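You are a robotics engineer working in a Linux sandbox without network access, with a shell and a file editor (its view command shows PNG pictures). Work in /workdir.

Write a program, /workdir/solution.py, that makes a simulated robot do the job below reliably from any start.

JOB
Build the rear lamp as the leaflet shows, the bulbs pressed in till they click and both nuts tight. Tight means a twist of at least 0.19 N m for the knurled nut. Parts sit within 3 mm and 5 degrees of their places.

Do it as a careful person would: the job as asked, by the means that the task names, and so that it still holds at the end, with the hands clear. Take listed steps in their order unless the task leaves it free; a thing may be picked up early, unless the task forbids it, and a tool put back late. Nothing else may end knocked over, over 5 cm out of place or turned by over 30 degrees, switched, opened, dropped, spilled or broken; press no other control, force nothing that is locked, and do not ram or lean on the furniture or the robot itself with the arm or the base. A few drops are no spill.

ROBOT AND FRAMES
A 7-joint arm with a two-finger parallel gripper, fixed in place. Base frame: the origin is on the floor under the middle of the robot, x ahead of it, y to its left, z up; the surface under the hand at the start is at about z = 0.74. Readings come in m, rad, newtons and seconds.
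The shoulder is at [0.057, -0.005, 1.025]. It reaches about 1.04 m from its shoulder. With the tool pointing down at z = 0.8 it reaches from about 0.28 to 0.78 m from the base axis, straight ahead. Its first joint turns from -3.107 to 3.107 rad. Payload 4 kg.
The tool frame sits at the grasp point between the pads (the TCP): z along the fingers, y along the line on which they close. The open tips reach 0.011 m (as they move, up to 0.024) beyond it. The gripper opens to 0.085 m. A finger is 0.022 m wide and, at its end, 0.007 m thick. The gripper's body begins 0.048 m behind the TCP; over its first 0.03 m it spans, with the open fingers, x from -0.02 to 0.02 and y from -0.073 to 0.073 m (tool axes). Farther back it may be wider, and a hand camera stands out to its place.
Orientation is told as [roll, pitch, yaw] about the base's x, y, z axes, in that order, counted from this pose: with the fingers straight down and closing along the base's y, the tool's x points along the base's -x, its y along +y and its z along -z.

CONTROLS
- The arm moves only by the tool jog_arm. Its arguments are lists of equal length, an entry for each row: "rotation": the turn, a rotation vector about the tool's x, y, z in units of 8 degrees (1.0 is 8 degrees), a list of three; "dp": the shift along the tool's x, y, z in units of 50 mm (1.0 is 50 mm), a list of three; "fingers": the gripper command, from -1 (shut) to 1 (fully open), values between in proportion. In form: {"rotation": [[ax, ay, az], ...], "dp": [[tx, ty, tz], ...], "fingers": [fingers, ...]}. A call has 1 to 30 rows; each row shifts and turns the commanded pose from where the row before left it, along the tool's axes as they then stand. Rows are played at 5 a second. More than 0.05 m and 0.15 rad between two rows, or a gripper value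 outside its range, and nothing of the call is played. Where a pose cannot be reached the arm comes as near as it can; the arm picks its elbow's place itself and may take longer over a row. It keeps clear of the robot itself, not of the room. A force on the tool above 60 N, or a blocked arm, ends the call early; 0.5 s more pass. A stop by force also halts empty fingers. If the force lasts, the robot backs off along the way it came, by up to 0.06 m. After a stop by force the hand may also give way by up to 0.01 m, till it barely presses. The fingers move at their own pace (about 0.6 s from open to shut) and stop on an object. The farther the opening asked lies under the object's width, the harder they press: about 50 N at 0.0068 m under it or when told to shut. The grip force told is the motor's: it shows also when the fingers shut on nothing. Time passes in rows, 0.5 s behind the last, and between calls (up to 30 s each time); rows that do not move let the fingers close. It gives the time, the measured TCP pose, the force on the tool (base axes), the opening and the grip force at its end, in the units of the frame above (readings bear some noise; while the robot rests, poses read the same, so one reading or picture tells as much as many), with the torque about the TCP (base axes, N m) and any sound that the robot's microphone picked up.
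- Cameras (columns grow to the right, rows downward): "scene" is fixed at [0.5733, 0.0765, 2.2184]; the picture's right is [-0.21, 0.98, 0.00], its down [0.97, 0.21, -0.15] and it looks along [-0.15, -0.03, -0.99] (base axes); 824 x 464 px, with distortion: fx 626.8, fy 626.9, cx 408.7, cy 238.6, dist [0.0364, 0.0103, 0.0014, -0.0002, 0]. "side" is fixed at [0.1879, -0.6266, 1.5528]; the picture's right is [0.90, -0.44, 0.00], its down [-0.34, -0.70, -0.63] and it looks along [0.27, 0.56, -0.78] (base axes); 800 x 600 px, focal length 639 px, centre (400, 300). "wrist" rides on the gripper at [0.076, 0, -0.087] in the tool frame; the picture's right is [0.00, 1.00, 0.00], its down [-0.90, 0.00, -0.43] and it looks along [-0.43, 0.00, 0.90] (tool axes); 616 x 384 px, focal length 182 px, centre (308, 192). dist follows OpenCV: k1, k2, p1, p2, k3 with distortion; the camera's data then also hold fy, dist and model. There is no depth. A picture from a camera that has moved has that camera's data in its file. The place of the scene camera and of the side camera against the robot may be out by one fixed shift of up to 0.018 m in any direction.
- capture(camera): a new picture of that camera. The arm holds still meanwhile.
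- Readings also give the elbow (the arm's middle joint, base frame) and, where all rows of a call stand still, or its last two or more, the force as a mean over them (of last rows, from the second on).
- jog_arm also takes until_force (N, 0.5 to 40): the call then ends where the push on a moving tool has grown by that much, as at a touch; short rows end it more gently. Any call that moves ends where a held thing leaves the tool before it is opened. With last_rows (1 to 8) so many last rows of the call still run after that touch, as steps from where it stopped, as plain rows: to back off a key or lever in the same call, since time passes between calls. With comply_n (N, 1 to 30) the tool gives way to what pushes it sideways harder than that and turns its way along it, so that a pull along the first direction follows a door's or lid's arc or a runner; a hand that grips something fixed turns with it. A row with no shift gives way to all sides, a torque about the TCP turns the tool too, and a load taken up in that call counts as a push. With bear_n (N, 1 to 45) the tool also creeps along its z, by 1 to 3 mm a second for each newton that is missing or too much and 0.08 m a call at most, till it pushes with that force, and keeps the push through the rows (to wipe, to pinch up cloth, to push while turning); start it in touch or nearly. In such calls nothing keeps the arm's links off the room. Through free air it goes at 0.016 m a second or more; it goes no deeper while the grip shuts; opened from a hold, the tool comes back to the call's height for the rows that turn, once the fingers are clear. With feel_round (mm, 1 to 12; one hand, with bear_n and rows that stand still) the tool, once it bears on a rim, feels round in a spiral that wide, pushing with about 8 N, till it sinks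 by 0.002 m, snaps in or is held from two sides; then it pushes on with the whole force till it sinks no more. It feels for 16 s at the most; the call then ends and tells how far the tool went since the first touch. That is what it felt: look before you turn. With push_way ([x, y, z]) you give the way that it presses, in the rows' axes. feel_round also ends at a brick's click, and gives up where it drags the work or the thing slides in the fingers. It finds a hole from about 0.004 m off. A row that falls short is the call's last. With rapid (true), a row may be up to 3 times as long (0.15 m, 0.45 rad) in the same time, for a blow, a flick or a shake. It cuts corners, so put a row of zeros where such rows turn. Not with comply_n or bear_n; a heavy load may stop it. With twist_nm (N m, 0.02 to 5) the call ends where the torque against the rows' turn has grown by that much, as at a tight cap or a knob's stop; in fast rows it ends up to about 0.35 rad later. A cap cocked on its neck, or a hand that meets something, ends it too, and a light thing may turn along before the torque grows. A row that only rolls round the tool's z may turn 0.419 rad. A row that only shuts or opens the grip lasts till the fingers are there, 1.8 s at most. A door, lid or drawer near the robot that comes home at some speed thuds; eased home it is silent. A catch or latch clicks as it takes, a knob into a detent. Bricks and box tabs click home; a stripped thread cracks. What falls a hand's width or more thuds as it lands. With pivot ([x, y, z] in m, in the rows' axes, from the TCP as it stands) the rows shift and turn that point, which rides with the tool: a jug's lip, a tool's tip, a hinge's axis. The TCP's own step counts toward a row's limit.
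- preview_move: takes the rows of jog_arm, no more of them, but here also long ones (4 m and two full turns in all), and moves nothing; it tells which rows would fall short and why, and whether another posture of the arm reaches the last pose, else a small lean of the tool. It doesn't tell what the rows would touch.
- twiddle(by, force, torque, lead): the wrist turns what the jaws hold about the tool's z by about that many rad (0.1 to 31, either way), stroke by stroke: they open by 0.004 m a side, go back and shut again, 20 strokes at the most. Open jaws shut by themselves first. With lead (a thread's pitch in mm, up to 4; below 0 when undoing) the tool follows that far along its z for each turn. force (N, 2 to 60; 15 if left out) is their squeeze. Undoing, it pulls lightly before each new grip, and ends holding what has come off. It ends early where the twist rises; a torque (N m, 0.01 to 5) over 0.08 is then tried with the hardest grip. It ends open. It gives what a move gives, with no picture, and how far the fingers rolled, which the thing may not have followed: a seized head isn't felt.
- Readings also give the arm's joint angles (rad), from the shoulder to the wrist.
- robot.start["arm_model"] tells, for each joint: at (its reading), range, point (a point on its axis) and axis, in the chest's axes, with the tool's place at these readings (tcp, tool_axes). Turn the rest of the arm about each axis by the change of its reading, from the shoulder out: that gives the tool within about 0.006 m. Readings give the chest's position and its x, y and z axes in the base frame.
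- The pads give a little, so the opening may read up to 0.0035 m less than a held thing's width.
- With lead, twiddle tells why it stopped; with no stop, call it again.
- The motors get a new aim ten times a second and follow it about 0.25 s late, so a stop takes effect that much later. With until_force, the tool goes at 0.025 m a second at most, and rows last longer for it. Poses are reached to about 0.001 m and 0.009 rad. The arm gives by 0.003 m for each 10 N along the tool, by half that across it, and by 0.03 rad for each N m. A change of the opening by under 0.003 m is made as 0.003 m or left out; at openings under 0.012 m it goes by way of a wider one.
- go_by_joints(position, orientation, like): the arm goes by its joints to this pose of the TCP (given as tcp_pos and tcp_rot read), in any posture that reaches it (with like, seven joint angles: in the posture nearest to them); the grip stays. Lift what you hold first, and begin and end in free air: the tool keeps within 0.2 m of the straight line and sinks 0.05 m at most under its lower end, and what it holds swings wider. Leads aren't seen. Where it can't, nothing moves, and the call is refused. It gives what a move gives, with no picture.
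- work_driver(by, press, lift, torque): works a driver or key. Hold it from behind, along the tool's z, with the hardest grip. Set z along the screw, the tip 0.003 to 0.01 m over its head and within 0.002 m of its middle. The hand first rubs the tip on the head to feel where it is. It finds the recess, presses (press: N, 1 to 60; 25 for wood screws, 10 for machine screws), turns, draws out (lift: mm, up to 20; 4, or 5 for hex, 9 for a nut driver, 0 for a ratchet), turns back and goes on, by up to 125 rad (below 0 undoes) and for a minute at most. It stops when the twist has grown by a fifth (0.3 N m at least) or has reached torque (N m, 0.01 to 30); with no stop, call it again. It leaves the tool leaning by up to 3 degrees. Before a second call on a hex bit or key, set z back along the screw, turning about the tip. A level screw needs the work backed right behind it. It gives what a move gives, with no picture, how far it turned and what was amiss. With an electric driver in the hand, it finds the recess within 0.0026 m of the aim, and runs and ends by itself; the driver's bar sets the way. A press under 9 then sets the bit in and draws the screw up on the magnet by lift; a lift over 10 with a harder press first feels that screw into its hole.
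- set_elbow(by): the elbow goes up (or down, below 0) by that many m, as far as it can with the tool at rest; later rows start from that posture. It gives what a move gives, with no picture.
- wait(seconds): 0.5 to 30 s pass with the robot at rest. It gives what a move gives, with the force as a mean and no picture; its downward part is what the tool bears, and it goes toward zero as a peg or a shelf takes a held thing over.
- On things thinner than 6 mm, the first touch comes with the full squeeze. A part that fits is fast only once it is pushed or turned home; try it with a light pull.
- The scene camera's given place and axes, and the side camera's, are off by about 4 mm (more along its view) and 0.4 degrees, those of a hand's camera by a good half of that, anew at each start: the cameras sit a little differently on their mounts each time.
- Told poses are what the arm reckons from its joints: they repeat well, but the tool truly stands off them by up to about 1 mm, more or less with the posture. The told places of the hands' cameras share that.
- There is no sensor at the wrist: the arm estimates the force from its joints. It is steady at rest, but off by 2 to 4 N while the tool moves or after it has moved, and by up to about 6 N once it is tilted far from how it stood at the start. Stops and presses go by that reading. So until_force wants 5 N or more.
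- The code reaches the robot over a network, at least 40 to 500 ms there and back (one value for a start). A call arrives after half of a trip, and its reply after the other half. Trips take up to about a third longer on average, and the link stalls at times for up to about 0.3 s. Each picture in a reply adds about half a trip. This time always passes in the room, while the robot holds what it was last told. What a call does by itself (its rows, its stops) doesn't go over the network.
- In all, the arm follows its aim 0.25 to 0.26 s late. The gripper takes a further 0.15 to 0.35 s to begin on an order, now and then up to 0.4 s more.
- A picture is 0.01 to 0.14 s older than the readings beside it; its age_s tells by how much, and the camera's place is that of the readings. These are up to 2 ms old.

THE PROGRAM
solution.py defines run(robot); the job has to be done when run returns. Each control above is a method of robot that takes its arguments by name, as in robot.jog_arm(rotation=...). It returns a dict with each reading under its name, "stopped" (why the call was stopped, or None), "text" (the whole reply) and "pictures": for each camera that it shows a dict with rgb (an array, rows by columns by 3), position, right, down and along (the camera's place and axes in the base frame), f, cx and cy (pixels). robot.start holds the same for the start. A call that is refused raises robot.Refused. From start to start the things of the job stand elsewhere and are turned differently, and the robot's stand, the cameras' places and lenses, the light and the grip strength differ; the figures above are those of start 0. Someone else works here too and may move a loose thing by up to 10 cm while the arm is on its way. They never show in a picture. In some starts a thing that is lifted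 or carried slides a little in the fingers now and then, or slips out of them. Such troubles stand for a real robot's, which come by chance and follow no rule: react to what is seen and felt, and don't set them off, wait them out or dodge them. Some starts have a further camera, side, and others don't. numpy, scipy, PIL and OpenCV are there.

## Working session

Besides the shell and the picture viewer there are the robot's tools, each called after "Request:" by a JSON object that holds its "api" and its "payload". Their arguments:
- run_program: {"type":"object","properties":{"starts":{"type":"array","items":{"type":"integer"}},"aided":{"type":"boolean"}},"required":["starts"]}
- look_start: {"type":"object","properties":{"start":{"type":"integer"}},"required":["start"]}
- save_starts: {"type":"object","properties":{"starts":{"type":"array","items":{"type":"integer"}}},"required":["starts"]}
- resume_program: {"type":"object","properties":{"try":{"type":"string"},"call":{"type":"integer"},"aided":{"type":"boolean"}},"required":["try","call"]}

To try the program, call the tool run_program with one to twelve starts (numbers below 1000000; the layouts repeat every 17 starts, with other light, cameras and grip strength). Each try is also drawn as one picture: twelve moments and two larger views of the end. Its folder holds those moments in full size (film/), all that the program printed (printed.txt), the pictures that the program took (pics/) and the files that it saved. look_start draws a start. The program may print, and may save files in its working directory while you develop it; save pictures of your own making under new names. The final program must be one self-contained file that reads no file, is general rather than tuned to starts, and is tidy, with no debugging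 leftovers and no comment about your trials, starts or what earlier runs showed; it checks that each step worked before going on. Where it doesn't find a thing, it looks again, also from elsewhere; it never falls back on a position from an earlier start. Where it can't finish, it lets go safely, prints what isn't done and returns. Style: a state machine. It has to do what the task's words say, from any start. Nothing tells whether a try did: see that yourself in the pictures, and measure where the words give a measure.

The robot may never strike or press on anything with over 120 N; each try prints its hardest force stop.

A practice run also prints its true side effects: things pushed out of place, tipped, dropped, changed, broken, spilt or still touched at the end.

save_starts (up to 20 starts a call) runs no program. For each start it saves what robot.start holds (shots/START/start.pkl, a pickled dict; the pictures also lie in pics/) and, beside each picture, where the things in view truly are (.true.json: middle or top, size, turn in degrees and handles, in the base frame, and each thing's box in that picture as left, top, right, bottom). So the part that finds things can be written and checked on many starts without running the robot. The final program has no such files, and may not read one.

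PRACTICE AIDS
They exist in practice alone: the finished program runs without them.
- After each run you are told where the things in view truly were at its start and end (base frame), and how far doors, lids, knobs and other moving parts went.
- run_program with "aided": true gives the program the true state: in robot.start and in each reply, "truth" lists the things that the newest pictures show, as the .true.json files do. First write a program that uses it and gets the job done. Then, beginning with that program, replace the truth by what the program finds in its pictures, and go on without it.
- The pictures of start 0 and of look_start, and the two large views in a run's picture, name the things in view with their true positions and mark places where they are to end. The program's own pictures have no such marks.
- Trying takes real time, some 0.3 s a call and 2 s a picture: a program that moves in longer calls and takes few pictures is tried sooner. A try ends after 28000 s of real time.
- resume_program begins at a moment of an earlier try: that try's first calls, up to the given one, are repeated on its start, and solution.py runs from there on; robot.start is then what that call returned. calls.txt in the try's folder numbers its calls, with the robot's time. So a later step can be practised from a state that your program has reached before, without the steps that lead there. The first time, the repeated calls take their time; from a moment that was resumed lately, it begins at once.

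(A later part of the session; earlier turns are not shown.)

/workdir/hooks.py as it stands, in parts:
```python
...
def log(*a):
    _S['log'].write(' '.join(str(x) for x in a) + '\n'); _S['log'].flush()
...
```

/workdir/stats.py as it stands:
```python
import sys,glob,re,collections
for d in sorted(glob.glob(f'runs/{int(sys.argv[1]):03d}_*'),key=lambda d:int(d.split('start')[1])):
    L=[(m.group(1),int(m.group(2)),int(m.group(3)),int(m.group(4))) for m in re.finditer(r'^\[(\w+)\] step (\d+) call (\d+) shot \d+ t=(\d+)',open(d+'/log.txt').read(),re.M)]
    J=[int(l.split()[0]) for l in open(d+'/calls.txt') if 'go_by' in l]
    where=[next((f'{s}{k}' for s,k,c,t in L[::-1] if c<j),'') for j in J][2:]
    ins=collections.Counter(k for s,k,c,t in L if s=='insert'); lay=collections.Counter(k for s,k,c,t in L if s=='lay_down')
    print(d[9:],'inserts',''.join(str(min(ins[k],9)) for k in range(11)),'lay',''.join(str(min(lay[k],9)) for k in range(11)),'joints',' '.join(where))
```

Request:
{"api": "run_program", "payload": {"starts": [51,52,53,54,58,60,61,62,64,66,67,59], "aided": true}}

```text
start 51: the program ran to its end; ended at 1713 s after 768 calls; force stops 0; side effects: none; picture: runs/028_start51/film.png
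truly, at the start (base frame, m): lamp gasket middle [0.5, 0.255, 0.756], turned -2.0 degrees; lamp reflector middle [0.499, 0.361, 0.762], turned 9.0 degrees; amber lens middle [0.347, -0.193, 0.756], turned 124.0 degrees; red lens middle [0.375, -0.397, 0.756], turned 115.0 degrees; white lens middle [0.578, -0.36, 0.756], turned -82.0 degrees; lamp bezel middle [0.503, 0.481, 0.757], turned 1.0 degrees; lamp bulb middle [0.613, 0.122, 0.749], turned -168.0 degrees; lamp bulb middle [0.313, -0.045, 0.749], turned 82.0 degrees; lamp bulb middle [0.412, -0.112, 0.749], turned 144.0 degrees; knurled nut middle [0.616, -0.14, 0.748], turned -62.0 degrees; knurled nut middle [0.594, -0.25, 0.748], turned -117.0 degrees
truly, at the end (base frame, m): lamp gasket middle [0.491, 0.05, 0.774], turned -90.0 degrees; lamp reflector middle [0.491, 0.05, 0.784], turned 90.0 degrees; amber lens middle [0.491, 0.112, 0.802], turned -83.0 degrees; red lens middle [0.491, 0.05, 0.802], turned -154.0 degrees; white lens middle [0.491, -0.012, 0.802], turned -171.0 degrees; lamp bezel middle [0.491, 0.051, 0.792], turned 90.0 degrees; knurled nut middle [0.49, 0.175, 0.803], turned 30.0 degrees; knurled nut middle [0.49, -0.075, 0.803], turned 6.0 degrees
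slid@0; slid@1; unseen@2; unseen@2; slid@2; slid@4; slid@4; unseen@7; slid@8; !the nut does not go on from this hold@9/614; slid@9; the lamp is built@11/768

start 52: the program ran to its end; ended at 1519 s after 682 calls; force stops 0; side effects: none; picture: runs/028_start52/film.png
truly, at the start (base frame, m): lamp gasket middle [0.283, 0.537, 0.756], turned 45.0 degrees; lamp reflector middle [0.262, 0.614, 0.762], turned -131.0 degrees; amber lens middle [0.573, 0.486, 0.756], turned 129.0 degrees; red lens middle [0.814, 0.231, 0.756], turned 56.0 degrees; white lens middle [0.504, 0.535, 0.756], turned -2.0 degrees; lamp bezel middle [0.134, 0.673, 0.757], turned 43.0 degrees; lamp bulb middle [0.554, 0.177, 0.749], turned 78.0 degrees; lamp bulb middle [0.655, 0.343, 0.749], turned 10.0 degrees; lamp bulb middle [0.839, 0.391, 0.749], turned -71.0 degrees; knurled nut middle [0.637, 0.265, 0.748], turned -32.0 degrees; knurled nut middle [0.41, 0.252, 0.748], turned -34.0 degrees
truly, at the end (base frame, m): lamp gasket middle [0.453, 0.382, 0.774], turned 135.0 degrees; lamp reflector middle [0.453, 0.383, 0.784], turned 135.0 degrees; amber lens middle [0.409, 0.426, 0.802], turned -96.0 degrees; red lens middle [0.453, 0.382, 0.802], turned 11.0 degrees; white lens middle [0.497, 0.338, 0.802], turned -47.0 degrees; lamp bezel middle [0.454, 0.382, 0.792], turned 135.0 degrees; knurled nut middle [0.364, 0.47, 0.803], turned 60.0 degrees; knurled nut middle [0.541, 0.293, 0.803], turned -68.0 degrees
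!something is in the way at the gasket@0/36; !something is in the way at the gasket@0/49; !something is in the way at the gasket@0/62; !something is in the way at the gasket@0/75; !something is in the way at the gasket@0/88; !something is in the way at the gasket@0/101; !something is in the way at the gasket@0/114; !something is in the way at the gasket@0/127; !something is in the way at the gasket@0/140; slid@0; !the bulb is no longer where it was@2/229; slid@2; slid@3; the lamp is built@11/682

start 53: the program ran to its end; ended at 1320 s after 606 calls; force stops 0; side effects: none; picture: runs/028_start53/film.png
truly, at the start (base frame, m): lamp gasket middle [0.311, 0.617, 0.756], turned 47.0 degrees; lamp reflector middle [0.219, 0.672, 0.762], turned 45.0 degrees; amber lens middle [0.755, 0.345, 0.756], turned -59.0 degrees; red lens middle [0.629, 0.49, 0.756], turned -91.0 degrees; white lens middle [0.322, 0.418, 0.756], turned 150.0 degrees; lamp bezel middle [0.144, 0.74, 0.757], turned 36.0 degrees; lamp bulb middle [0.46, 0.209, 0.749], turned 90.0 degrees; lamp bulb middle [0.577, 0.212, 0.749], turned 168.0 degrees; lamp bulb middle [0.435, 0.333, 0.749], turned -132.0 degrees; knurled nut middle [0.561, 0.136, 0.748], turned 143.0 degrees; knurled nut middle [0.635, 0.154, 0.748], turned 165.0 degrees
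truly, at the end (base frame, m): lamp gasket middle [0.453, 0.453, 0.774], turned -45.0 degrees; lamp reflector middle [0.453, 0.454, 0.784], turned 135.0 degrees; amber lens middle [0.409, 0.498, 0.802], turned 68.0 degrees; red lens middle [0.453, 0.453, 0.802], turned 14.0 degrees; white lens middle [0.497, 0.41, 0.802], turned -78.0 degrees; lamp bezel middle [0.453, 0.453, 0.792], turned 135.0 degrees; knurled nut middle [0.364, 0.541, 0.803], turned 1.0 degrees; knurled nut middle [0.541, 0.364, 0.803], turned -164.0 degrees
slid@2; slid@3; slid@3; slid@4; !the amber lens is no longer where it was@5/308; slid@8; the lamp is built@11/606

start 54: the program ran to its end; ended at 1582 s after 693 calls; force stops 0; side effects: none; picture: runs/028_start54/film.png
truly, at the start (base frame, m): lamp gasket middle [0.256, 0.565, 0.756], turned 38.0 degrees; lamp reflector middle [0.184, 0.636, 0.762], turned 45.0 degrees; amber lens middle [0.454, 0.555, 0.756], turned -44.0 degrees; red lens middle [0.587, 0.309, 0.756], turned -80.0 degrees; white lens middle [0.689, 0.39, 0.756], turned 139.0 degrees; lamp bezel middle [0.117, 0.685, 0.757], turned 46.0 degrees; lamp bulb middle [0.434, 0.262, 0.749], turned -131.0 degrees; lamp bulb middle [0.491, 0.499, 0.749], turned -130.0 degrees; lamp bulb middle [0.431, 0.171, 0.749], turned 175.0 degrees; knurled nut middle [0.539, 0.152, 0.748], turned 81.0 degrees; knurled nut middle [0.52, 0.203, 0.748], turned -32.0 degrees
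truly, at the end (base frame, m): lamp gasket middle [0.418, 0.417, 0.774], turned 135.0 degrees; lamp reflector middle [0.418, 0.418, 0.784], turned -45.0 degrees; amber lens middle [0.374, 0.462, 0.802], turned -89.0 degrees; red lens middle [0.418, 0.418, 0.802], turned 115.0 degrees; white lens middle [0.462, 0.374, 0.802], turned 64.0 degrees; lamp bezel middle [0.418, 0.418, 0.792], turned 135.0 degrees; knurled nut middle [0.329, 0.506, 0.803], turned 90.0 degrees; knurled nut middle [0.505, 0.329, 0.803], turned -8.0 degrees
!the gasket does not go on from this hold@0/150; slid@2; slid@3; slid@7; slid@10; the lamp is built@11/693

start 58: the program ran to its end; ended at 1433 s after 550 calls; force stops 0; side effects: none; picture: runs/028_start58/film.png
truly, at the start (base frame, m): lamp gasket middle [0.199, 0.599, 0.756], turned 46.0 degrees; lamp reflector middle [0.148, 0.672, 0.762], turned 45.0 degrees; amber lens middle [0.497, 0.505, 0.756], turned 78.0 degrees; red lens middle [0.493, 0.158, 0.756], turned -4.0 degrees; white lens middle [0.683, 0.289, 0.756], turned 79.0 degrees; lamp bezel middle [0.077, 0.723, 0.757], turned 47.0 degrees; lamp bulb middle [0.713, 0.153, 0.749], turned -100.0 degrees; lamp bulb middle [0.571, 0.124, 0.749], turned -19.0 degrees; lamp bulb middle [0.256, 0.342, 0.749], turned -37.0 degrees; knurled nut middle [0.541, 0.427, 0.748], turned 103.0 degrees; knurled nut middle [0.468, 0.251, 0.748], turned 81.0 degrees
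truly, at the end (base frame, m): lamp gasket middle [0.381, 0.453, 0.774], turned -45.0 degrees; lamp reflector middle [0.382, 0.453, 0.784], turned 135.0 degrees; amber lens middle [0.338, 0.497, 0.802], turned -54.0 degrees; red lens middle [0.382, 0.454, 0.802], turned -105.0 degrees; white lens middle [0.426, 0.41, 0.802], turned 150.0 degrees; lamp bezel middle [0.382, 0.454, 0.792], turned 135.0 degrees; knurled nut middle [0.293, 0.541, 0.803], turned -60.0 degrees; knurled nut middle [0.47, 0.364, 0.803], turned 63.0 degrees
slid@1; slid@2; !go_by_joints was refused: it found no way there; no@5/275; SLIP(take); !the part left the fingers@5/299; slid@7; slid@8; the lamp is built@11/549

start 60: the program ran to its end; ended at 1395 s after 707 calls; force stops 0; side effects: none; picture: runs/028_start60/film.png
truly, at the start (base frame, m): lamp gasket middle [0.565, 0.164, 0.755], turned -13.0 degrees; lamp reflector middle [0.48, 0.27, 0.762], turned 0.0 degrees; amber lens middle [0.557, -0.437, 0.756], turned 45.0 degrees; red lens middle [0.573, -0.256, 0.756], turned 145.0 degrees; white lens middle [0.406, -0.466, 0.756], turned 104.0 degrees; lamp bezel middle [0.498, 0.367, 0.757], turned 8.0 degrees; lamp bulb middle [0.353, -0.173, 0.749], turned -24.0 degrees; lamp bulb middle [0.6, -0.104, 0.749], turned -2.0 degrees; lamp bulb middle [0.4, -0.151, 0.749], turned -3.0 degrees; knurled nut middle [0.393, -0.226, 0.748], turned -42.0 degrees; knurled nut middle [0.361, -0.305, 0.748], turned 138.0 degrees; leaflet middle [0.833, -0.138, 0.873], turned -85.0 degrees
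truly, at the end (base frame, m): lamp gasket middle [0.49, -0.05, 0.774], turned -90.0 degrees; lamp reflector middle [0.49, -0.051, 0.784], turned -90.0 degrees; amber lens middle [0.49, 0.011, 0.802], turned 141.0 degrees; red lens middle [0.491, -0.051, 0.802], turned 26.0 degrees; white lens middle [0.491, -0.113, 0.802], turned -166.0 degrees; lamp bezel middle [0.491, -0.051, 0.792], turned -90.0 degrees; knurled nut middle [0.49, -0.175, 0.803], turned 156.0 degrees; knurled nut middle [0.49, 0.075, 0.803], turned 20.0 degrees
slid@0; slid@2; unseen@4; unseen@4; !the bulb did not click@4/294; !there is no bulb in the socket@4/298; unseen@5; !the amber lens is not in its place@5/428; the lamp is built@11/707

start 61: the program ran to its end; ended at 1235 s after 557 calls; force stops 0; side effects: none; picture: runs/028_start61/film.png
truly, at the start (base frame, m): lamp gasket middle [0.528, 0.566, 0.756], turned 8.0 degrees; lamp reflector middle [0.53, 0.67, 0.762], turned 0.0 degrees; amber lens middle [0.732, 0.091, 0.756], turned -68.0 degrees; red lens middle [0.5, -0.071, 0.756], turned 21.0 degrees; white lens middle [0.65, 0.168, 0.756], turned -82.0 degrees; lamp bezel middle [0.556, 0.782, 0.757], turned -5.0 degrees; lamp bulb middle [0.475, 0.225, 0.752], turned -166.0 degrees; lamp bulb middle [0.4, 0.057, 0.749], turned -5.0 degrees; lamp bulb middle [0.688, 0.368, 0.749], turned 166.0 degrees; knurled nut middle [0.44, 0.18, 0.748], turned -160.0 degrees; knurled nut middle [0.367, 0.266, 0.748], turned 3.0 degrees
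truly, at the end (base frame, m): lamp gasket middle [0.541, 0.349, 0.774], turned 90.0 degrees; lamp reflector middle [0.541, 0.349, 0.784], turned 90.0 degrees; amber lens middle [0.54, 0.411, 0.802], turned 143.0 degrees; red lens middle [0.541, 0.349, 0.802], turned 51.0 degrees; white lens middle [0.541, 0.287, 0.802], turned 127.0 degrees; lamp bezel middle [0.541, 0.35, 0.792], turned 90.0 degrees; knurled nut middle [0.54, 0.475, 0.803], turned 80.0 degrees; knurled nut middle [0.54, 0.225, 0.803], turned 137.0 degrees
slid@1; slid@2; !no way to take the bulb@4/242; slid@7; the lamp is built@11/557

start 62: the program ran to its end; ended at 1602 s after 722 calls; force stops 0; side effects: none; picture: runs/028_start62/film.png
truly, at the start (base frame, m): lamp gasket middle [0.212, 0.527, 0.756], turned 46.0 degrees; lamp reflector middle [0.148, 0.601, 0.762], turned 45.0 degrees; amber lens middle [0.477, 0.442, 0.756], turned 96.0 degrees; red lens middle [0.503, 0.057, 0.756], turned -76.0 degrees; white lens middle [0.255, 0.317, 0.756], turned -56.0 degrees; lamp bezel middle [0.047, 0.663, 0.757], turned 56.0 degrees; lamp bulb middle [0.352, 0.191, 0.749], turned -101.0 degrees; lamp bulb middle [0.551, 0.356, 0.749], turned -29.0 degrees; lamp bulb middle [0.656, 0.291, 0.749], turned -144.0 degrees; knurled nut middle [0.418, 0.172, 0.748], turned 13.0 degrees; knurled nut middle [0.609, 0.042, 0.748], turned 122.0 degrees
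truly, at the end (base frame, m): lamp gasket middle [0.382, 0.381, 0.774], turned 135.0 degrees; lamp reflector middle [0.382, 0.382, 0.784], turned 135.0 degrees; amber lens middle [0.339, 0.426, 0.802], turned -128.0 degrees; red lens middle [0.382, 0.382, 0.802], turned -31.0 degrees; white lens middle [0.426, 0.339, 0.802], turned -101.0 degrees; lamp bezel middle [0.383, 0.382, 0.792], turned -45.0 degrees; knurled nut middle [0.47, 0.294, 0.803], turned -32.0 degrees; knurled nut middle [0.293, 0.47, 0.803], turned 140.0 degrees
slid@2; !the bulb is no longer where it was@4/255; slid@4; !the bulb does not go on from this hold@4/387; slid@4; slid@6; slid@7; the lamp is built@11/722

start 64: the program ran to its end; ended at 1492 s after 549 calls; force stops 0; side effects: none; picture: runs/028_start64/film.png
truly, at the start (base frame, m): lamp gasket middle [0.539, 0.455, 0.756], turned 1.0 degrees; lamp reflector middle [0.53, 0.57, 0.762], turned 0.0 degrees; amber lens middle [0.636, -0.171, 0.756], turned -81.0 degrees; red lens middle [0.722, -0.053, 0.756], turned -42.0 degrees; white lens middle [0.819, -0.119, 0.756], turned -148.0 degrees; lamp bezel middle [0.509, 0.681, 0.757], turned 4.0 degrees; lamp bulb middle [0.408, -0.013, 0.749], turned -129.0 degrees; lamp bulb middle [0.435, 0.239, 0.749], turned 141.0 degrees; lamp bulb middle [0.423, 0.166, 0.749], turned 8.0 degrees; knurled nut middle [0.416, -0.123, 0.748], turned -158.0 degrees; knurled nut middle [0.435, 0.096, 0.748], turned -172.0 degrees
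truly, at the end (base frame, m): lamp gasket middle [0.54, 0.25, 0.774], turned -90.0 degrees; lamp reflector middle [0.541, 0.251, 0.784], turned 90.0 degrees; amber lens middle [0.541, 0.313, 0.802], turned 164.0 degrees; red lens middle [0.541, 0.251, 0.802], turned -166.0 degrees; white lens middle [0.541, 0.189, 0.802], turned 95.0 degrees; lamp bezel middle [0.541, 0.251, 0.792], turned 90.0 degrees; knurled nut middle [0.54, 0.375, 0.803], turned -33.0 degrees; knurled nut middle [0.54, 0.125, 0.803], turned 16.0 degrees
slid@4; slid@5; the lamp is built@11/549

start 66: the program ran to its end; ended at 1541 s after 602 calls; force stops 0; side effects: none; picture: runs/028_start66/film.png
truly, at the start (base frame, m): lamp gasket middle [0.202, 0.588, 0.756], turned 37.0 degrees; lamp reflector middle [0.148, 0.672, 0.762], turned 45.0 degrees; amber lens middle [0.471, 0.514, 0.756], turned -70.0 degrees; red lens middle [0.379, 0.284, 0.756], turned 131.0 degrees; white lens middle [0.791, 0.167, 0.756], turned 75.0 degrees; lamp bezel middle [0.09, 0.746, 0.757], turned 43.0 degrees; lamp bulb middle [0.59, 0.292, 0.749], turned -101.0 degrees; lamp bulb middle [0.542, 0.488, 0.749], turned 142.0 degrees; lamp bulb middle [0.707, 0.339, 0.749], turned 85.0 degrees; knurled nut middle [0.341, 0.387, 0.748], turned -169.0 degrees; knurled nut middle [0.438, 0.119, 0.748], turned -98.0 degrees
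truly, at the end (base frame, m): lamp gasket middle [0.382, 0.453, 0.774], turned 135.0 degrees; lamp reflector middle [0.383, 0.453, 0.784], turned 135.0 degrees; amber lens middle [0.339, 0.496, 0.802], turned 66.0 degrees; red lens middle [0.383, 0.453, 0.802], turned 86.0 degrees; white lens middle [0.427, 0.409, 0.802], turned -149.0 degrees; lamp bezel middle [0.382, 0.453, 0.792], turned 135.0 degrees; knurled nut middle [0.47, 0.364, 0.803], turned 66.0 degrees; knurled nut middle [0.293, 0.541, 0.803], turned 32.0 degrees
!go_by_joints was refused: it found no way there; no@4/257; !the amber lens is no longer where it was@5/314; slid@6; the lamp is built@11/601

start 67: the program ran to its end; ended at 1264 s after 582 calls; force stops 0; side effects: none; picture: runs/028_start67/film.png
truly, at the start (base frame, m): lamp gasket middle [0.315, 0.581, 0.756], turned 47.0 degrees; lamp reflector middle [0.254, 0.636, 0.762], turned 45.0 degrees; amber lens middle [0.401, 0.302, 0.756], turned 5.0 degrees; red lens middle [0.681, 0.398, 0.756], turned 44.0 degrees; white lens middle [0.621, 0.49, 0.756], turned 131.0 degrees; lamp bezel middle [0.165, 0.697, 0.757], turned 46.0 degrees; lamp bulb middle [0.488, 0.185, 0.749], turned -116.0 degrees; lamp bulb middle [0.767, 0.062, 0.749], turned -102.0 degrees; lamp bulb middle [0.738, 0.241, 0.749], turned -17.0 degrees; knurled nut middle [0.658, 0.105, 0.748], turned -104.0 degrees; knurled nut middle [0.319, 0.348, 0.748], turned 119.0 degrees
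truly, at the end (base frame, m): lamp gasket middle [0.487, 0.418, 0.774], turned 135.0 degrees; lamp reflector middle [0.487, 0.418, 0.784], turned 135.0 degrees; amber lens middle [0.443, 0.463, 0.802], turned 140.0 degrees; red lens middle [0.487, 0.419, 0.802], turned -32.0 degrees; white lens middle [0.531, 0.375, 0.802], turned 56.0 degrees; lamp bezel middle [0.488, 0.419, 0.792], turned -45.0 degrees; knurled nut middle [0.576, 0.329, 0.803], turned 162.0 degrees; knurled nut middle [0.399, 0.506, 0.803], turned -25.0 degrees
slid@0; slid@4; slid@6; unseen@7; unseen@7; slid@8; the lamp is built@11/582

start 59: the program ran to its end; ended at 1367 s after 543 calls; force stops 0; side effects: none; picture: runs/028_start59/film.png
truly, at the start (base frame, m): lamp gasket middle [0.512, 0.571, 0.756], turned 2.0 degrees; lamp reflector middle [0.53, 0.67, 0.762], turned 0.0 degrees; amber lens middle [0.602, 0.016, 0.756], turned -5.0 degrees; red lens middle [0.672, 0.299, 0.756], turned -134.0 degrees; white lens middle [0.446, 0.157, 0.756], turned 82.0 degrees; lamp bezel middle [0.52, 0.801, 0.755], turned 1.0 degrees; lamp bulb middle [0.762, -0.073, 0.749], turned 29.0 degrees; lamp bulb middle [0.617, -0.167, 0.749], turned 94.0 degrees; lamp bulb middle [0.446, 0.325, 0.749], turned -15.0 degrees; knurled nut middle [0.399, 0.424, 0.748], turned 30.0 degrees; knurled nut middle [0.66, 0.069, 0.748], turned -87.0 degrees
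truly, at the end (base frame, m): lamp gasket middle [0.541, 0.349, 0.774], turned 90.0 degrees; lamp reflector middle [0.541, 0.349, 0.784], turned 90.0 degrees; amber lens middle [0.541, 0.411, 0.802], turned -155.0 degrees; red lens middle [0.541, 0.349, 0.802], turned 76.0 degrees; white lens middle [0.542, 0.287, 0.802], turned 82.0 degrees; lamp bezel middle [0.541, 0.35, 0.792], turned 90.0 degrees; knurled nut middle [0.54, 0.475, 0.803], turned 61.0 degrees; knurled nut middle [0.54, 0.225, 0.803], turned 168.0 degrees
slid@1; slid@3; slid@7; !something is in the way at the bezel@8/357; the lamp is built@11/543
```

```bash
cd /workdir; python3 stats.py 28; cat > lg.sh <<'E'
#!/bin/bash
# lg.sh RUN START STEP
awk -v s="step $3 " '/^\[/{f=index($0,s)>0} f' runs/$(printf %03d $1)_start$2/log.txt | grep -v "^      fit" | cut -c1-${4:-210}
E
chmod +x lg.sh; ./lg.sh 28 52 0 | sed -n 5,200p | grep -v "^\[rec\|^\[take\|^\[plan"
```

```text
start51 inserts 33211321391 lay 00011000010 joints 
start52 inserts 11111111111 lay 00101000000 joints 
start53 inserts 11113111311 lay 00101000000 joints 
start54 inserts 81111111113 lay 10011000000 joints 
start58 inserts 11111111111 lay 00011000000 joints 
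start59 inserts 11111111111 lay 00000000000 joints 
start60 inserts 11112411111 lay 00111100000 joints 
start61 inserts 31111111112 lay 00000000000 joints 
start62 inserts 11119111111 lay 00112000000 joints find1
start64 inserts 11111111111 lay 00110000000 joints 
start66 inserts 12111111131 lay 00110000000 joints 
start67 inserts 11111112131 lay 00111000000 joints 
    lamp [0.4522 0.382  0.7717] 2.3612 leaflet [0.5631 0.6197 0.74  ] 0.72 mount [ 0.7 -0.3 -3.9] [-0.   0.9  0.4]
[find] step 0 call 26 shot 10 t=60 p=[0.494 0.339 0.857] q=[ 0.2  0.9 -0.9  1.4  0.7  1.2  1.2]
    found gasket [0.2827 0.5371 0.7563] tilt 0.00 [([0.283, 0.537, 0.756], 0)] cpu 5.2
    grasp 38 cost 1.00 risk 1.14 ease 1.00 pitch 0.00 w 0.058/0.063 rest None plates 1 cpu 2.1
      #36 jog_arm t=83 p=[0.3267, 0.5807, 0.7751] F=[1.7, -2.0, 1.6] T=[0.05, 0.37, -0.07] w=0.0631/0 stop='touch' heard=None 
>> trouble: something is in the way at the gasket
[find] step 0 call 37 shot 14 t=85 p=[0.326 0.579 0.825] q=[ 1.   1.  -0.4  1.   0.4  1.2 -0.6]
    found gasket [0.2826 0.5369 0.7563] tilt 0.00 [([0.283, 0.537, 0.756], 0)] cpu 0.8
    grasp 41 cost 1.40 risk 1.00 ease 1.00 pitch 0.20 w 0.058/0.063 rest None plates 1 cpu 1.7
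      #49 jog_arm t=103 p=[0.3229, 0.5773, 0.7764] F=[0.0, -0.8, 0.9] T=[0.04, 0.06, -0.2] w=0.0631/0 stop='touch' heard=None 
>> trouble: something is in the way at the gasket
[find] step 0 call 50 shot 17 t=104 p=[0.322 0.576 0.826] q=[ 1.   0.9 -0.3  1.3  0.5  0.9 -0.7]
    found gasket [0.2828 0.5373 0.7563] tilt 0.00 [([0.283, 0.537, 0.756], 0)] cpu 0.7
    grasp 44 cost 1.40 risk 0.70 ease 0.69 pitch 0.20 w 0.058/0.063 rest None plates 1 cpu 1.7
      #62 jog_arm t=122 p=[0.3268, 0.5809, 0.7761] F=[1.5, -0.5, 1.2] T=[-0.15, 0.41, -0.02] w=0.0631/0 stop='touch' heard=None 
>> trouble: something is in the way at the gasket
[find] step 0 call 63 shot 20 t=124 p=[0.327 0.58  0.826] q=[ 1.   1.2 -0.4  0.6  0.3  1.6 -0.4]
    found gasket [0.2829 0.537  0.7563] tilt 0.00 [([0.283, 0.537, 0.756], 0)] cpu 0.7
    grasp 47 cost 1.80 risk 0.55 ease 0.23 pitch 0.40 w 0.058/0.063 rest None plates 1 cpu 1.7
>> trouble: something is in the way at the gasket
[find] step 0 call 76 shot 23 t=142 p=[0.321 0.575 0.824] q=[ 1.1  0.8 -0.1  1.6  0.6  0.5 -0.9]
    found gasket [0.2826 0.5371 0.7564] tilt 0.00 [([0.283, 0.537, 0.756], 0)] cpu 0.7
    grasp 38 cost 1.00 risk 0.63 ease 1.00 pitch 0.00 w 0.058/0.063 rest None plates 1 cpu 1.8
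>> trouble: something is in the way at the gasket
[find] step 0 call 89 shot 26 t=161 p=[0.325 0.58  0.82 ] q=[ 1.   1.  -0.4  1.   0.3  1.2 -0.5]
    found gasket [0.2825 0.5372 0.7563] tilt 0.00 [([0.283, 0.537, 0.756], 0)] cpu 0.7
    grasp 41 cost 1.40 risk 0.59 ease 1.00 pitch 0.20 w 0.058/0.063 rest None plates 1 cpu 1.7
      #101 jog_arm t=180 p=[0.3232, 0.5777, 0.7761] F=[0.8, 1.0, 2.7] T=[-0.32, 0.16, -0.11] w=0.0631/0 stop='touch' heard=None 
>> trouble: something is in the way at the gasket
[find] step 0 call 102 shot 29 t=181 p=[0.323 0.577 0.826] q=[ 1.   0.9 -0.3  1.3  0.4  0.8 -0.7]
    found gasket [0.2828 0.5373 0.7563] tilt 0.00 [([0.283, 0.537, 0.756], 0)] cpu 0.8
    grasp 2 cost 0.60 risk 2.55 ease 1.00 pitch 0.00 w 0.058/0.063 rest None plates 1 cpu 1.8
      #114 jog_arm t=199 p=[0.3044, 0.559, 0.775] F=[1.2, -2.1, 2.1] T=[0.08, 0.23, 0.06] w=0.0631/0 stop='touch' heard=None 
>> trouble: something is in the way at the gasket
[find] step 0 call 115 shot 32 t=200 p=[0.304 0.559 0.826] q=[ 1.   0.9 -0.4  1.1  0.3  1.1 -0.6]
    found gasket [0.2826 0.537  0.7563] tilt 0.00 [([0.283, 0.537, 0.756], 0)] cpu 0.7
    grasp 5 cost 1.00 risk 2.62 ease 1.00 pitch 0.20 w 0.058/0.063 rest None plates 1 cpu 1.7
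>> trouble: something is in the way at the gasket
[find] step 0 call 128 shot 35 t=219 p=[0.302 0.556 0.822] q=[ 1.   0.8 -0.3  1.4  0.4  0.8 -0.7]
    found gasket [0.2827 0.5372 0.7563] tilt 0.00 [([0.283, 0.537, 0.756], 0)] cpu 0.7
    grasp 8 cost 1.00 risk 2.41 ease 1.00 pitch 0.20 w 0.058/0.063 rest None plates 1 cpu 1.7
      #140 jog_arm t=237 p=[0.3067, 0.5609, 0.7761] F=[1.3, 0.2, 0.7] T=[-0.17, 0.26, -0.06] w=0.0631/0 stop='touch' heard=None 
>> trouble: something is in the way at the gasket
[find] step 0 call 141 shot 38 t=238 p=[0.307 0.561 0.826] q=[ 1.   1.1 -0.4  0.8  0.2  1.5 -0.5]
    found gasket [0.2825 0.5371 0.7564] tilt 0.00 [([0.283, 0.537, 0.756], 0)] cpu 0.7
    grasp 44 cost 1.40 risk 0.12 ease 0.70 pitch 0.20 w 0.058/0.063 rest None plates 1 cpu 1.7
[bring] step 0 call 159 shot 42 t=263 p=[0.328 0.582 0.803] q=[ 1.   1.2 -0.3  0.6  0.2  1.5 -0.4]
      held [-58.3   0.   29. ] now [-0.6 -0.1  0.3] 0.2  TRUE [-1.5 -1.1  1.1] 0
      held [-58.3   0.   29. ] now [-1.4 -0.3  0.8] 0.3 SLID TRUE [-1.7 -0.7  1.5] 0
    lined up [ -0.1  -0.9  38.5 124.9  -0.4  38.8]
[insert] step 0 call 170 shot 44 t=278 p=[0.407 0.428 0.83 ] q=[ 0.7  0.9 -0.6  1.4  0.7  1.1  0.9]
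      height 38.8 (enough 8.0)
      #172 jog_arm t=284 p=[0.4065, 0.4274, 0.7925] F=[0.1, -1.6, 1.0] T=[0.1, 0.07, -0.27] w=0.0580/46 stop='touch' heard=None 
      held [-58.3   0.   29. ] now [-0.7  0.  -0. ] 0.3  TRUE [-2.  -0.8  1.5] 0
      height 1.7 (enough 8.0)
[check] step 0 call 176 shot 45 t=288 p=[0.407 0.427 0.853] q=[ 0.7  0.9 -0.6  1.4  0.7  1.2  0.9]
    seen [ 0.6 -1.1  0.8] 0.008 end_step
    true [[-0.6, -0.6, 2.3, 0]]
```

```bash
cd /workdir; ./lg.sh 28 51 9 | grep -v "^\[bring\|^\[insert"; ./lg.sh 28 54 0 | grep -v "^\[bring\|^\[insert"
```

```text
[find] step 9 call 536 shot 115 t=903 p=[0.491 0.085 0.866] q=[0.3 0.5 0.  1.8 0.1 0.8 1.3]
    found nut [ 0.6168 -0.1384  0.7472] tilt 0.00 [([0.616, -0.14, 0.748], 0), ([0.594, -0.25, 0.748], 0)] cpu 1.3
[plan] step 9 call 543 shot 118 t=914 p=[ 0.562 -0.126  0.864] q=[ 0.   0.7  0.5  1.5 -0.4  1.   0.3]
    grasp 9 cost 0.00 risk 0.00 ease 1.00 pitch 0.00 w 0.026/0.044 rest None plates 0 cpu 0.5
[take] step 9 call 543 shot 118 t=914 p=[ 0.562 -0.126  0.864] q=[ 0.   0.7  0.5  1.5 -0.4  1.   0.3]
      held [-0.3  0.  21.3] now [0.1 0.  1.1] 0.2  TRUE [-0.5  1.1 -0.2] 0
    lined up [125.3  -0.7  38.9 125.3  29.3  38.8]
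      height 38.9 (enough 32.0)
      #563 jog_arm t=952 p=[0.4912, 0.1765, 0.8376] F=[0.8, -0.8, 1.7] T=[0.15, 0.11, -0.03] w=0.0259/18 stop='touch' heard=None 
      height 35.1 (enough 32.0)
      held [-0.3  0.  21.3] now [0.  0.  0.9] 0.3  TRUE [ 0.7  1.  -0.6] 0
    lined up [124.7  -1.3  39.2 139.5  24.8  39.1]
      height 39.2 (enough 32.0)
      #573 jog_arm t=966 p=[0.4918, 0.1755, 0.8376] F=[-1.2, -1.0, 2.3] T=[0.28, -0.15, -0.02] w=0.0259/17 stop='touch' heard=None 
      height 35.3 (enough 32.0)
      held [-0.3  0.  21.3] now [0. 0. 1.] 0.0  TRUE [-0.4  0.9 -0.1] 1
    lined up [125.   -0.2  39.2 125.1  29.8  39.3]
      height 39.2 (enough 32.0)
      #580 jog_arm t=977 p=[0.4904, 0.1762, 0.8369] F=[-0.7, -1.6, 0.8] T=[0.25, -0.07, -0.09] w=0.0259/17 stop='touch' heard=None 
      height 34.5 (enough 32.0)
      held [-0.3  0.  21.3] now [0.  0.  0.9] 0.0  TRUE [-0.2  1.2 -0.9] 1
    lined up [125.8  -2.3  38.8 125.9  27.7  38.9]
      height 38.8 (enough 32.0)
      #587 jog_arm t=987 p=[0.4936, 0.177, 0.8376] F=[-2.6, 0.9, -0.1] T=[-0.08, -0.26, 0.13] w=0.0259/16 stop='touch' heard=None 
      height 35.2 (enough 32.0)
      held [-0.3  0.  21.3] now [0.  0.  0.9] 0.0  TRUE [-0.1  1.4 -0.5] 1
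    lined up [126.1  -0.1  38.8 126.1  29.9  38.8]
      height 38.8 (enough 32.0)
      #594 jog_arm t=997 p=[0.4905, 0.1771, 0.8374] F=[-0.9, 1.1, 0.2] T=[-0.16, -0.04, -0.05] w=0.0259/17 stop='touch' heard=None 
      height 35.1 (enough 32.0)
      held [-0.3  0.  21.3] now [0.  0.  0.8] 0.0  TRUE [-0.1  0.3 -0.2] 2
    lined up [124.9  -1.1  38.4 125.   28.9  38.2]
      height 38.4 (enough 32.0)
      #605 jog_arm t=1012 p=[0.4915, 0.176, 0.8375] F=[-0.2, -0.6, 0.2] T=[0.1, -0.03, -0.1] w=0.0259/17 stop='touch' heard=None 
      height 35.3 (enough 32.0)
      held [-0.3  0.  21.3] now [0.  0.  0.8] 0.3  TRUE [-0.9  1.  -0.5] 2
    lined up [126.5  -2.7  39.1 126.6  27.3  39.1]
      height 39.1 (enough 32.0)
      #613 jog_arm t=1023 p=[0.4925, 0.1777, 0.8375] F=[-0.1, -1.0, 0.8] T=[0.16, -0.08, 0.03] w=0.0259/17 stop='touch' heard=None 
      height 35.2 (enough 32.0)
>> trouble: the nut does not go on from this hold
[recover] step 9 call 614 shot 127 t=1024 p=[0.494 0.178 0.842] q=[ 0.5  0.6  0.2  1.7 -0.2  0.8  0.3]
[lay_down] step 9 call 614 shot 127 t=1024 p=[0.494 0.178 0.842] q=[ 0.5  0.6  0.2  1.7 -0.2  0.8  0.3]
      #616 jog_arm t=1034 p=[0.6169, -0.1375, 0.7688] F=[-0.6, -0.7, -0.8] T=[0.09, -0.15, 0.08] w=0.0259/17 stop='touch' heard=None 
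[find] step 9 call 618 shot 127 t=1037 p=[ 0.616 -0.138  0.829] q=[ 0.2  1.   0.9  1.3 -0.8  1.2 -1.8]
    found nut [ 0.6171 -0.1371  0.7472] tilt 0.00 [([0.616, -0.138, 0.748], 0), ([0.594, -0.25, 0.748], 0)] cpu 0.4
[plan] step 9 call 625 shot 129 t=1049 p=[ 0.54  -0.212  0.863] q=[-0.2  0.7  0.4  1.5 -0.3  1.   0.4]
    grasp 9 cost 0.00 risk 0.00 ease 1.00 pitch 0.00 w 0.026/0.044 rest None plates 0 cpu 0.6
[take] step 9 call 625 shot 129 t=1049 p=[ 0.54  -0.212  0.863] q=[-0.2  0.7  0.4  1.5 -0.3  1.   0.4]
      held [-0.1 -0.  21.8] now [0.1 0.  1.3] 0.3  TRUE [ 0.3  0.3 -0.4] 0
    lined up [125.6  -1.1  38.8 125.6  28.9  38.7]
      height 38.8 (enough 32.0)
      #645 jog_arm t=1088 p=[0.4916, 0.1767, 0.838] F=[-0.1, -1.3, 0.8] T=[0.32, 0.02, -0.02] w=0.0259/17 stop='touch' heard=None 
      height 34.7 (enough 32.0)
      held [-0.1 -0.  21.8] now [0.  0.  1.1] 0.2  TRUE [-0.6  1.  -0.6] 3
    lined up [125.8  -1.8  38.8 125.9  28.2  38.8]
      height 38.8 (enough 32.0)
      #652 jog_arm t=1097 p=[0.4919, 0.1772, 0.8378] F=[0.7, -1.5, 0.9] T=[0.26, -0.01, 0.11] w=0.0259/17 stop='touch' heard=None 
      height 34.7 (enough 32.0)
      held [-0.1 -0.  21.8] now [-0.   0.1  1.3] 0.2 SLID TRUE [-0.2  0.3 -0.2] 3
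    lined up [125.4  -0.2  39.2 125.4  29.8  39.2]
      height 39.2 (enough 32.0)
      #660 jog_arm t=1109 p=[0.4903, 0.1756, 0.8355] F=[0.4, -1.4, 0.0] T=[0.31, -0.07, -0.07] w=0.0259/17 stop='touch' heard=None 
      height 32.3 (enough 32.0)
      held [-0.1 -0.  21.8] now [-0.   0.1  1.3] 0.3  TRUE [ 0.1  1.6 -0.4] 7
    lined up [125.   -2.   39.5 139.9  24.   39.5]
      height 39.5 (enough 32.0)
      #668 jog_arm t=1121 p=[0.493, 0.1763, 0.8373] F=[-1.0, -1.8, 1.1] T=[0.16, -0.07, 0.08] w=0.0259/18 stop='touch' heard=None 
      height 34.0 (enough 32.0)
      held [-0.1 -0.  21.8] now [-0.   0.1  1.5] 0.3  TRUE [ 0.   1.  -1.1] 8
    lined up [125.6  -0.7  38.8 140.5  25.3  38.8]
      height 38.8 (enough 32.0)
      #677 jog_arm t=1134 p=[0.4912, 0.1759, 0.8361] F=[0.3, -0.2, 1.0] T=[0.03, 0.11, 0.16] w=0.0259/17 stop='touch' heard=None 
      height 32.6 (enough 32.0)
      held [-0.1 -0.  21.8] now [-0.   0.1  1.6] 0.3  TRUE [ 0.1  1.3 -0.7] 8
    lined up [124.5   0.1  39.3 139.5  26.1  39.3]
      height 39.3 (enough 32.0)
      #686 jog_arm t=1148 p=[0.4896, 0.1753, 0.8308] F=[-1.7, -1.6, 0.4] T=[0.36, -0.33, -0.01] w=0.0259/17 stop='touch' heard=None 
      height 27.3 (enough 32.0)
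[run_down] step 9 call 686 shot 137 t=1148 p=[0.49  0.175 0.831] q=[ 0.6  0.6  0.3  1.8 -0.3  0.8 -0.1]
      #687 twiddle t=1212 p=[0.49, 0.1747, 0.829] F=[-0.9, -0.8, -0.8] T=[0.18, -0.26, 0.02] w=0.0387/0 stop='' heard=None 15.882
      #688 twiddle t=1284 p=[0.4897, 0.1751, 0.8271] F=[-0.9, 1.6, 0.9] T=[-0.1, -0.13, -0.05] w=0.0387/0 stop='' heard=None 15.708
      #689 twiddle t=1313 p=[0.4897, 0.175, 0.8271] F=[-1.5, 1.1, 1.3] T=[-0.11, -0.3, -0.06] w=0.0387/0 stop='' heard=None 3.403
[check] step 9 call 691 shot 137 t=1316 p=[0.49  0.175 0.888] q=[ 0.5  0.5  0.2  1.7 -0.1  0.9 -0.7]
    seen [-0.2  0.2  0.2] 0.001 end_step
    true [[123.9, 0.4, 32.1, 0], [-301.7, -101.2, -23.9, 0]]
[survey] step 0 call 0 shot 0 t=0 p=[0.304 0.338 1.096] q=[ 0.9  0.2 -0.   1.4  0.   1.5  2.2]
    lamp [0.4239 0.408  0.772 ] 2.3562 leaflet [0.4907 0.6298 0.74  ] 0.65 mount [0. 0. 0.] [0. 0. 0.]
[calibrate] step 0 call 13 shot 6 t=19 p=[ 0.436 -0.137  1.12 ] q=[-0.3 -0.1  0.   1.9  0.   0.9 -0. ]
      cal [ 2.   4.2 -1.1 -0.3 -1.8  4.5 -5.8 -3.4 -0.1 -2.9] share 0.94 n 1077
    lamp [0.4184 0.4183 0.7719] 2.3533 leaflet [0.4857 0.6396 0.74  ] 0.64 mount [ 2.   4.2 -1.1] [-0.3 -1.8  4.5]
[find] step 0 call 26 shot 10 t=61 p=[0.453 0.379 0.855] q=[ 0.3  0.9 -0.9  1.4  0.7  1.2  1.1]
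    found gasket [0.2571 0.566  0.7564] tilt 0.00 [([0.256, 0.565, 0.756], 0)] cpu 5.1
[plan] step 0 call 31 shot 13 t=75 p=[0.236 0.517 0.865] q=[ 0.9  0.8 -0.6  1.4  0.5  1.1 -0.3]
    grasp 108 cost 0.00 risk 0.00 ease 1.00 pitch 0.00 w 0.058/0.078 rest None plates 1 cpu 2.1
[take] step 0 call 31 shot 13 t=75 p=[0.236 0.517 0.865] q=[ 0.9  0.8 -0.6  1.4  0.5  1.1 -0.3]
      held [-31.4   0.   13.8] now [ 1.1 -0.  -0.3] 0.2  TRUE [ 0.8  1.3 -0.2] 1
      held [-31.4   0.   13.8] now [ 0.8 -0.  -0.2] 0.3  TRUE [1.5 1.4 0.1] 1
    lined up [ -0.8  -0.2  38.7 124.2   0.3  39. ]
      height 39.0 (enough 8.0)
      #57 jog_arm t=122 p=[0.4405, 0.3967, 0.8238] F=[-0.3, 0.4, 0.9] T=[-0.13, 0.03, -0.02] w=0.0580/45 stop='touch' heard=None 
      held [-31.4   0.   13.8] now [ 1.1 -0.  -0.4] 0.3  TRUE [ 1.   1.6 -0.1] 1
      height 36.6 (enough 8.0)
      held [-31.4   0.   13.8] now [ 1.1 -0.1 -0.3] 0.1  TRUE [1.1 1.4 0.5] 1
      held [-31.4   0.   13.8] now [ 1.1 -0.  -0.4] 0.2  TRUE [1.2 1.3 0.1] 1
    lined up [ -1.7  -0.   38.5 123.3   0.4  38.7]
      height 38.7 (enough 8.0)
      #72 jog_arm t=139 p=[0.4409, 0.3956, 0.8244] F=[0.1, -0.8, 2.5] T=[0.26, 0.01, -0.01] w=0.0580/46 stop='touch' heard=None 
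      held [-31.4   0.   13.8] now [ 1.1 -0.  -0.4] 0.1  TRUE [0.9 2.2 0.5] 0
      height 37.2 (enough 8.0)
      held [-31.4   0.   13.8] now [ 1.2 -0.  -0.3] 0.2  TRUE [0.7 0.9 0.2] 0
      held [-31.4   0.   13.8] now [ 1.1 -0.1 -0.4] 0.5  TRUE [0.8 2.1 0.2] 1
    lined up [  0.5  -0.3  38.6 125.5  -1.1  38.7]
      height 38.7 (enough 8.0)
      #87 jog_arm t=158 p=[0.4399, 0.3976, 0.8219] F=[0.2, -0.1, 1.5] T=[0.02, 0.26, 0.1] w=0.0580/46 stop='touch' heard=None 
      held [-31.4   0.   13.8] now [ 0.9 -0.  -0.3] 0.4  TRUE [0.5 1.1 0.3] 1
      height 36.7 (enough 8.0)
      held [-31.4   0.   13.8] now [ 1.  -0.  -0.3] 0.5  TRUE [1.4 1.7 0.5] 1
      held [-31.4   0.   13.8] now [ 1.1 -0.  -0.4] 0.3  TRUE [ 1.1  1.9 -0.1] 1
    lined up [ -1.5  -0.1  38.9 123.5   0.3  38.3]
      height 39.4 (enough 8.0)
      #102 jog_arm t=176 p=[0.4404, 0.3963, 0.8239] F=[-0.9, -2.1, 0.0] T=[0.5, -0.04, 0.09] w=0.0580/46 stop='touch' heard=None 
      held [-31.4   0.   13.8] now [ 1.  -0.  -0.4] 0.2  TRUE [ 1.2  1.7 -0. ] 0
      height 37.3 (enough 8.0)
      held [-31.4   0.   13.8] now [ 1.  -0.1 -0.2] 0.3  TRUE [0.3 1.7 0.2] 1
      held [-31.4   0.   13.8] now [ 1.  -0.  -0.4] 0.4  TRUE [1.  1.1 0.7] 1
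    lined up [ -0.1  -0.9  39.1 124.9  -0.9  40. ]
      height 40.0 (enough 8.0)
      #117 jog_arm t=193 p=[0.4409, 0.3969, 0.8239] F=[0.2, -0.4, 2.1] T=[0.14, 0.51, 0.31] w=0.0580/46 stop='touch' heard=None 
      held [-31.4   0.   13.8] now [ 1.  -0.  -0.5] 0.1  TRUE [0.7 1.8 0. ] 0
      height 36.7 (enough 8.0)
      held [-31.4   0.   13.8] now [ 1.  -0.  -0.3] 0.4  TRUE [1.  2.  0.6] 1
      held [-31.4   0.   13.8] now [ 1.1 -0.  -0.4] 0.4  TRUE [0.7 1.8 0.4] 1
    lined up [ -0.    0.2  38.6 125.   -0.1  38. ]
      height 39.1 (enough 8.0)
      #132 jog_arm t=213 p=[0.4396, 0.3966, 0.8219] F=[-0.5, 0.2, -2.4] T=[-0.12, -0.13, 0.06] w=0.0580/45 stop='touch' heard=None 
      held [-31.4   0.   13.8] now [ 1.   0.  -0.3] 0.2  TRUE [0.6 1.  0.6] 0
      height 34.7 (enough 8.0)
      held [-31.4   0.   13.8] now [ 1.  -0.  -0.3] 0.3  TRUE [0.9 1.5 0.3] 0
      held [-31.4   0.   13.8] now [ 1.  -0.  -0.4] 0.3  TRUE [ 0.8  1.  -0.6] 1
    lined up [ -2.6  -0.7  39.4 122.4  -0.6  39.9]
      height 39.9 (enough 8.0)
      #147 jog_arm t=231 p=[0.4419, 0.395, 0.8243] F=[1.6, 0.4, -1.3] T=[-0.01, 0.18, 0.17] w=0.0580/46 stop='touch' heard=None 
      held [-31.4   0.   13.8] now [ 1.  -0.  -0.4] 0.3  TRUE [1.1 1.2 0.6] 1
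      height 37.5 (enough 8.0)
>> trouble: the gasket does not go on from this hold
[recover] step 0 call 150 shot 36 t=234 p=[0.442 0.395 0.826] q=[ 0.8  0.8  0.   1.4 -0.   0.9 -1.6]
[lay_down] step 0 call 150 shot 36 t=234 p=[0.442 0.395 0.826] q=[ 0.8  0.8  0.   1.4 -0.   0.9 -1.6]
      #153 jog_arm t=246 p=[0.2315, 0.5467, 0.7703] F=[-0.2, -0.7, 1.2] T=[-0.16, 0.12, -0.01] w=0.0580/45 stop='touch' heard=None 
[find] step 0 call 155 shot 36 t=250 p=[0.233 0.547 0.83 ] q=[ 0.8  1.1 -1.   1.3  0.9  1.2  2. ]
    found gasket [0.2566 0.5657 0.7564] tilt 0.00 [([0.255, 0.565, 0.756], 0)] cpu 0.7
[plan] step 0 call 163 shot 38 t=263 p=[0.323 0.485 0.864] q=[ 0.8  0.8 -0.5  1.4  0.4  1.1 -0.1]
    grasp 108 cost 0.00 risk 0.00 ease 1.00 pitch 0.00 w 0.058/0.078 rest None plates 1 cpu 1.8
[take] step 0 call 163 shot 38 t=263 p=[0.323 0.485 0.864] q=[ 0.8  0.8 -0.5  1.4  0.4  1.1 -0.1]
      held [-31.4   0.   13.5] now [0.8 0.  0. ] 0.3  TRUE [0.9 1.8 0.4] 0
      held [-31.4   0.   13.5] now [ 0.8  0.  -0.1] 0.2  TRUE [0.1 1.6 0.1] 0
    lined up [ -0.1  -0.5  39.3 124.9  -0.7  38.9]
      height 39.7 (enough 8.0)
      #190 jog_arm t=313 p=[0.4397, 0.3964, 0.7917] F=[1.0, -0.3, -0.9] T=[-0.15, 0.19, 0.05] w=0.0580/46 stop='touch' heard=None 
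      held [-31.4   0.   13.5] now [ 0.8  0.1 -0.2] 0.2  TRUE [0.9 1.8 0.2] 0
      height 4.9 (enough 8.0)
[check] step 0 call 194 shot 43 t=318 p=[0.44  0.397 0.852] q=[ 0.8  0.7  0.1  1.4 -0.1  1.  -1.6]
    seen [-0.7 -0.6  0.9] 0.001 end_step
    true [[-0.7, 1.2, 2.1, 0]]
```

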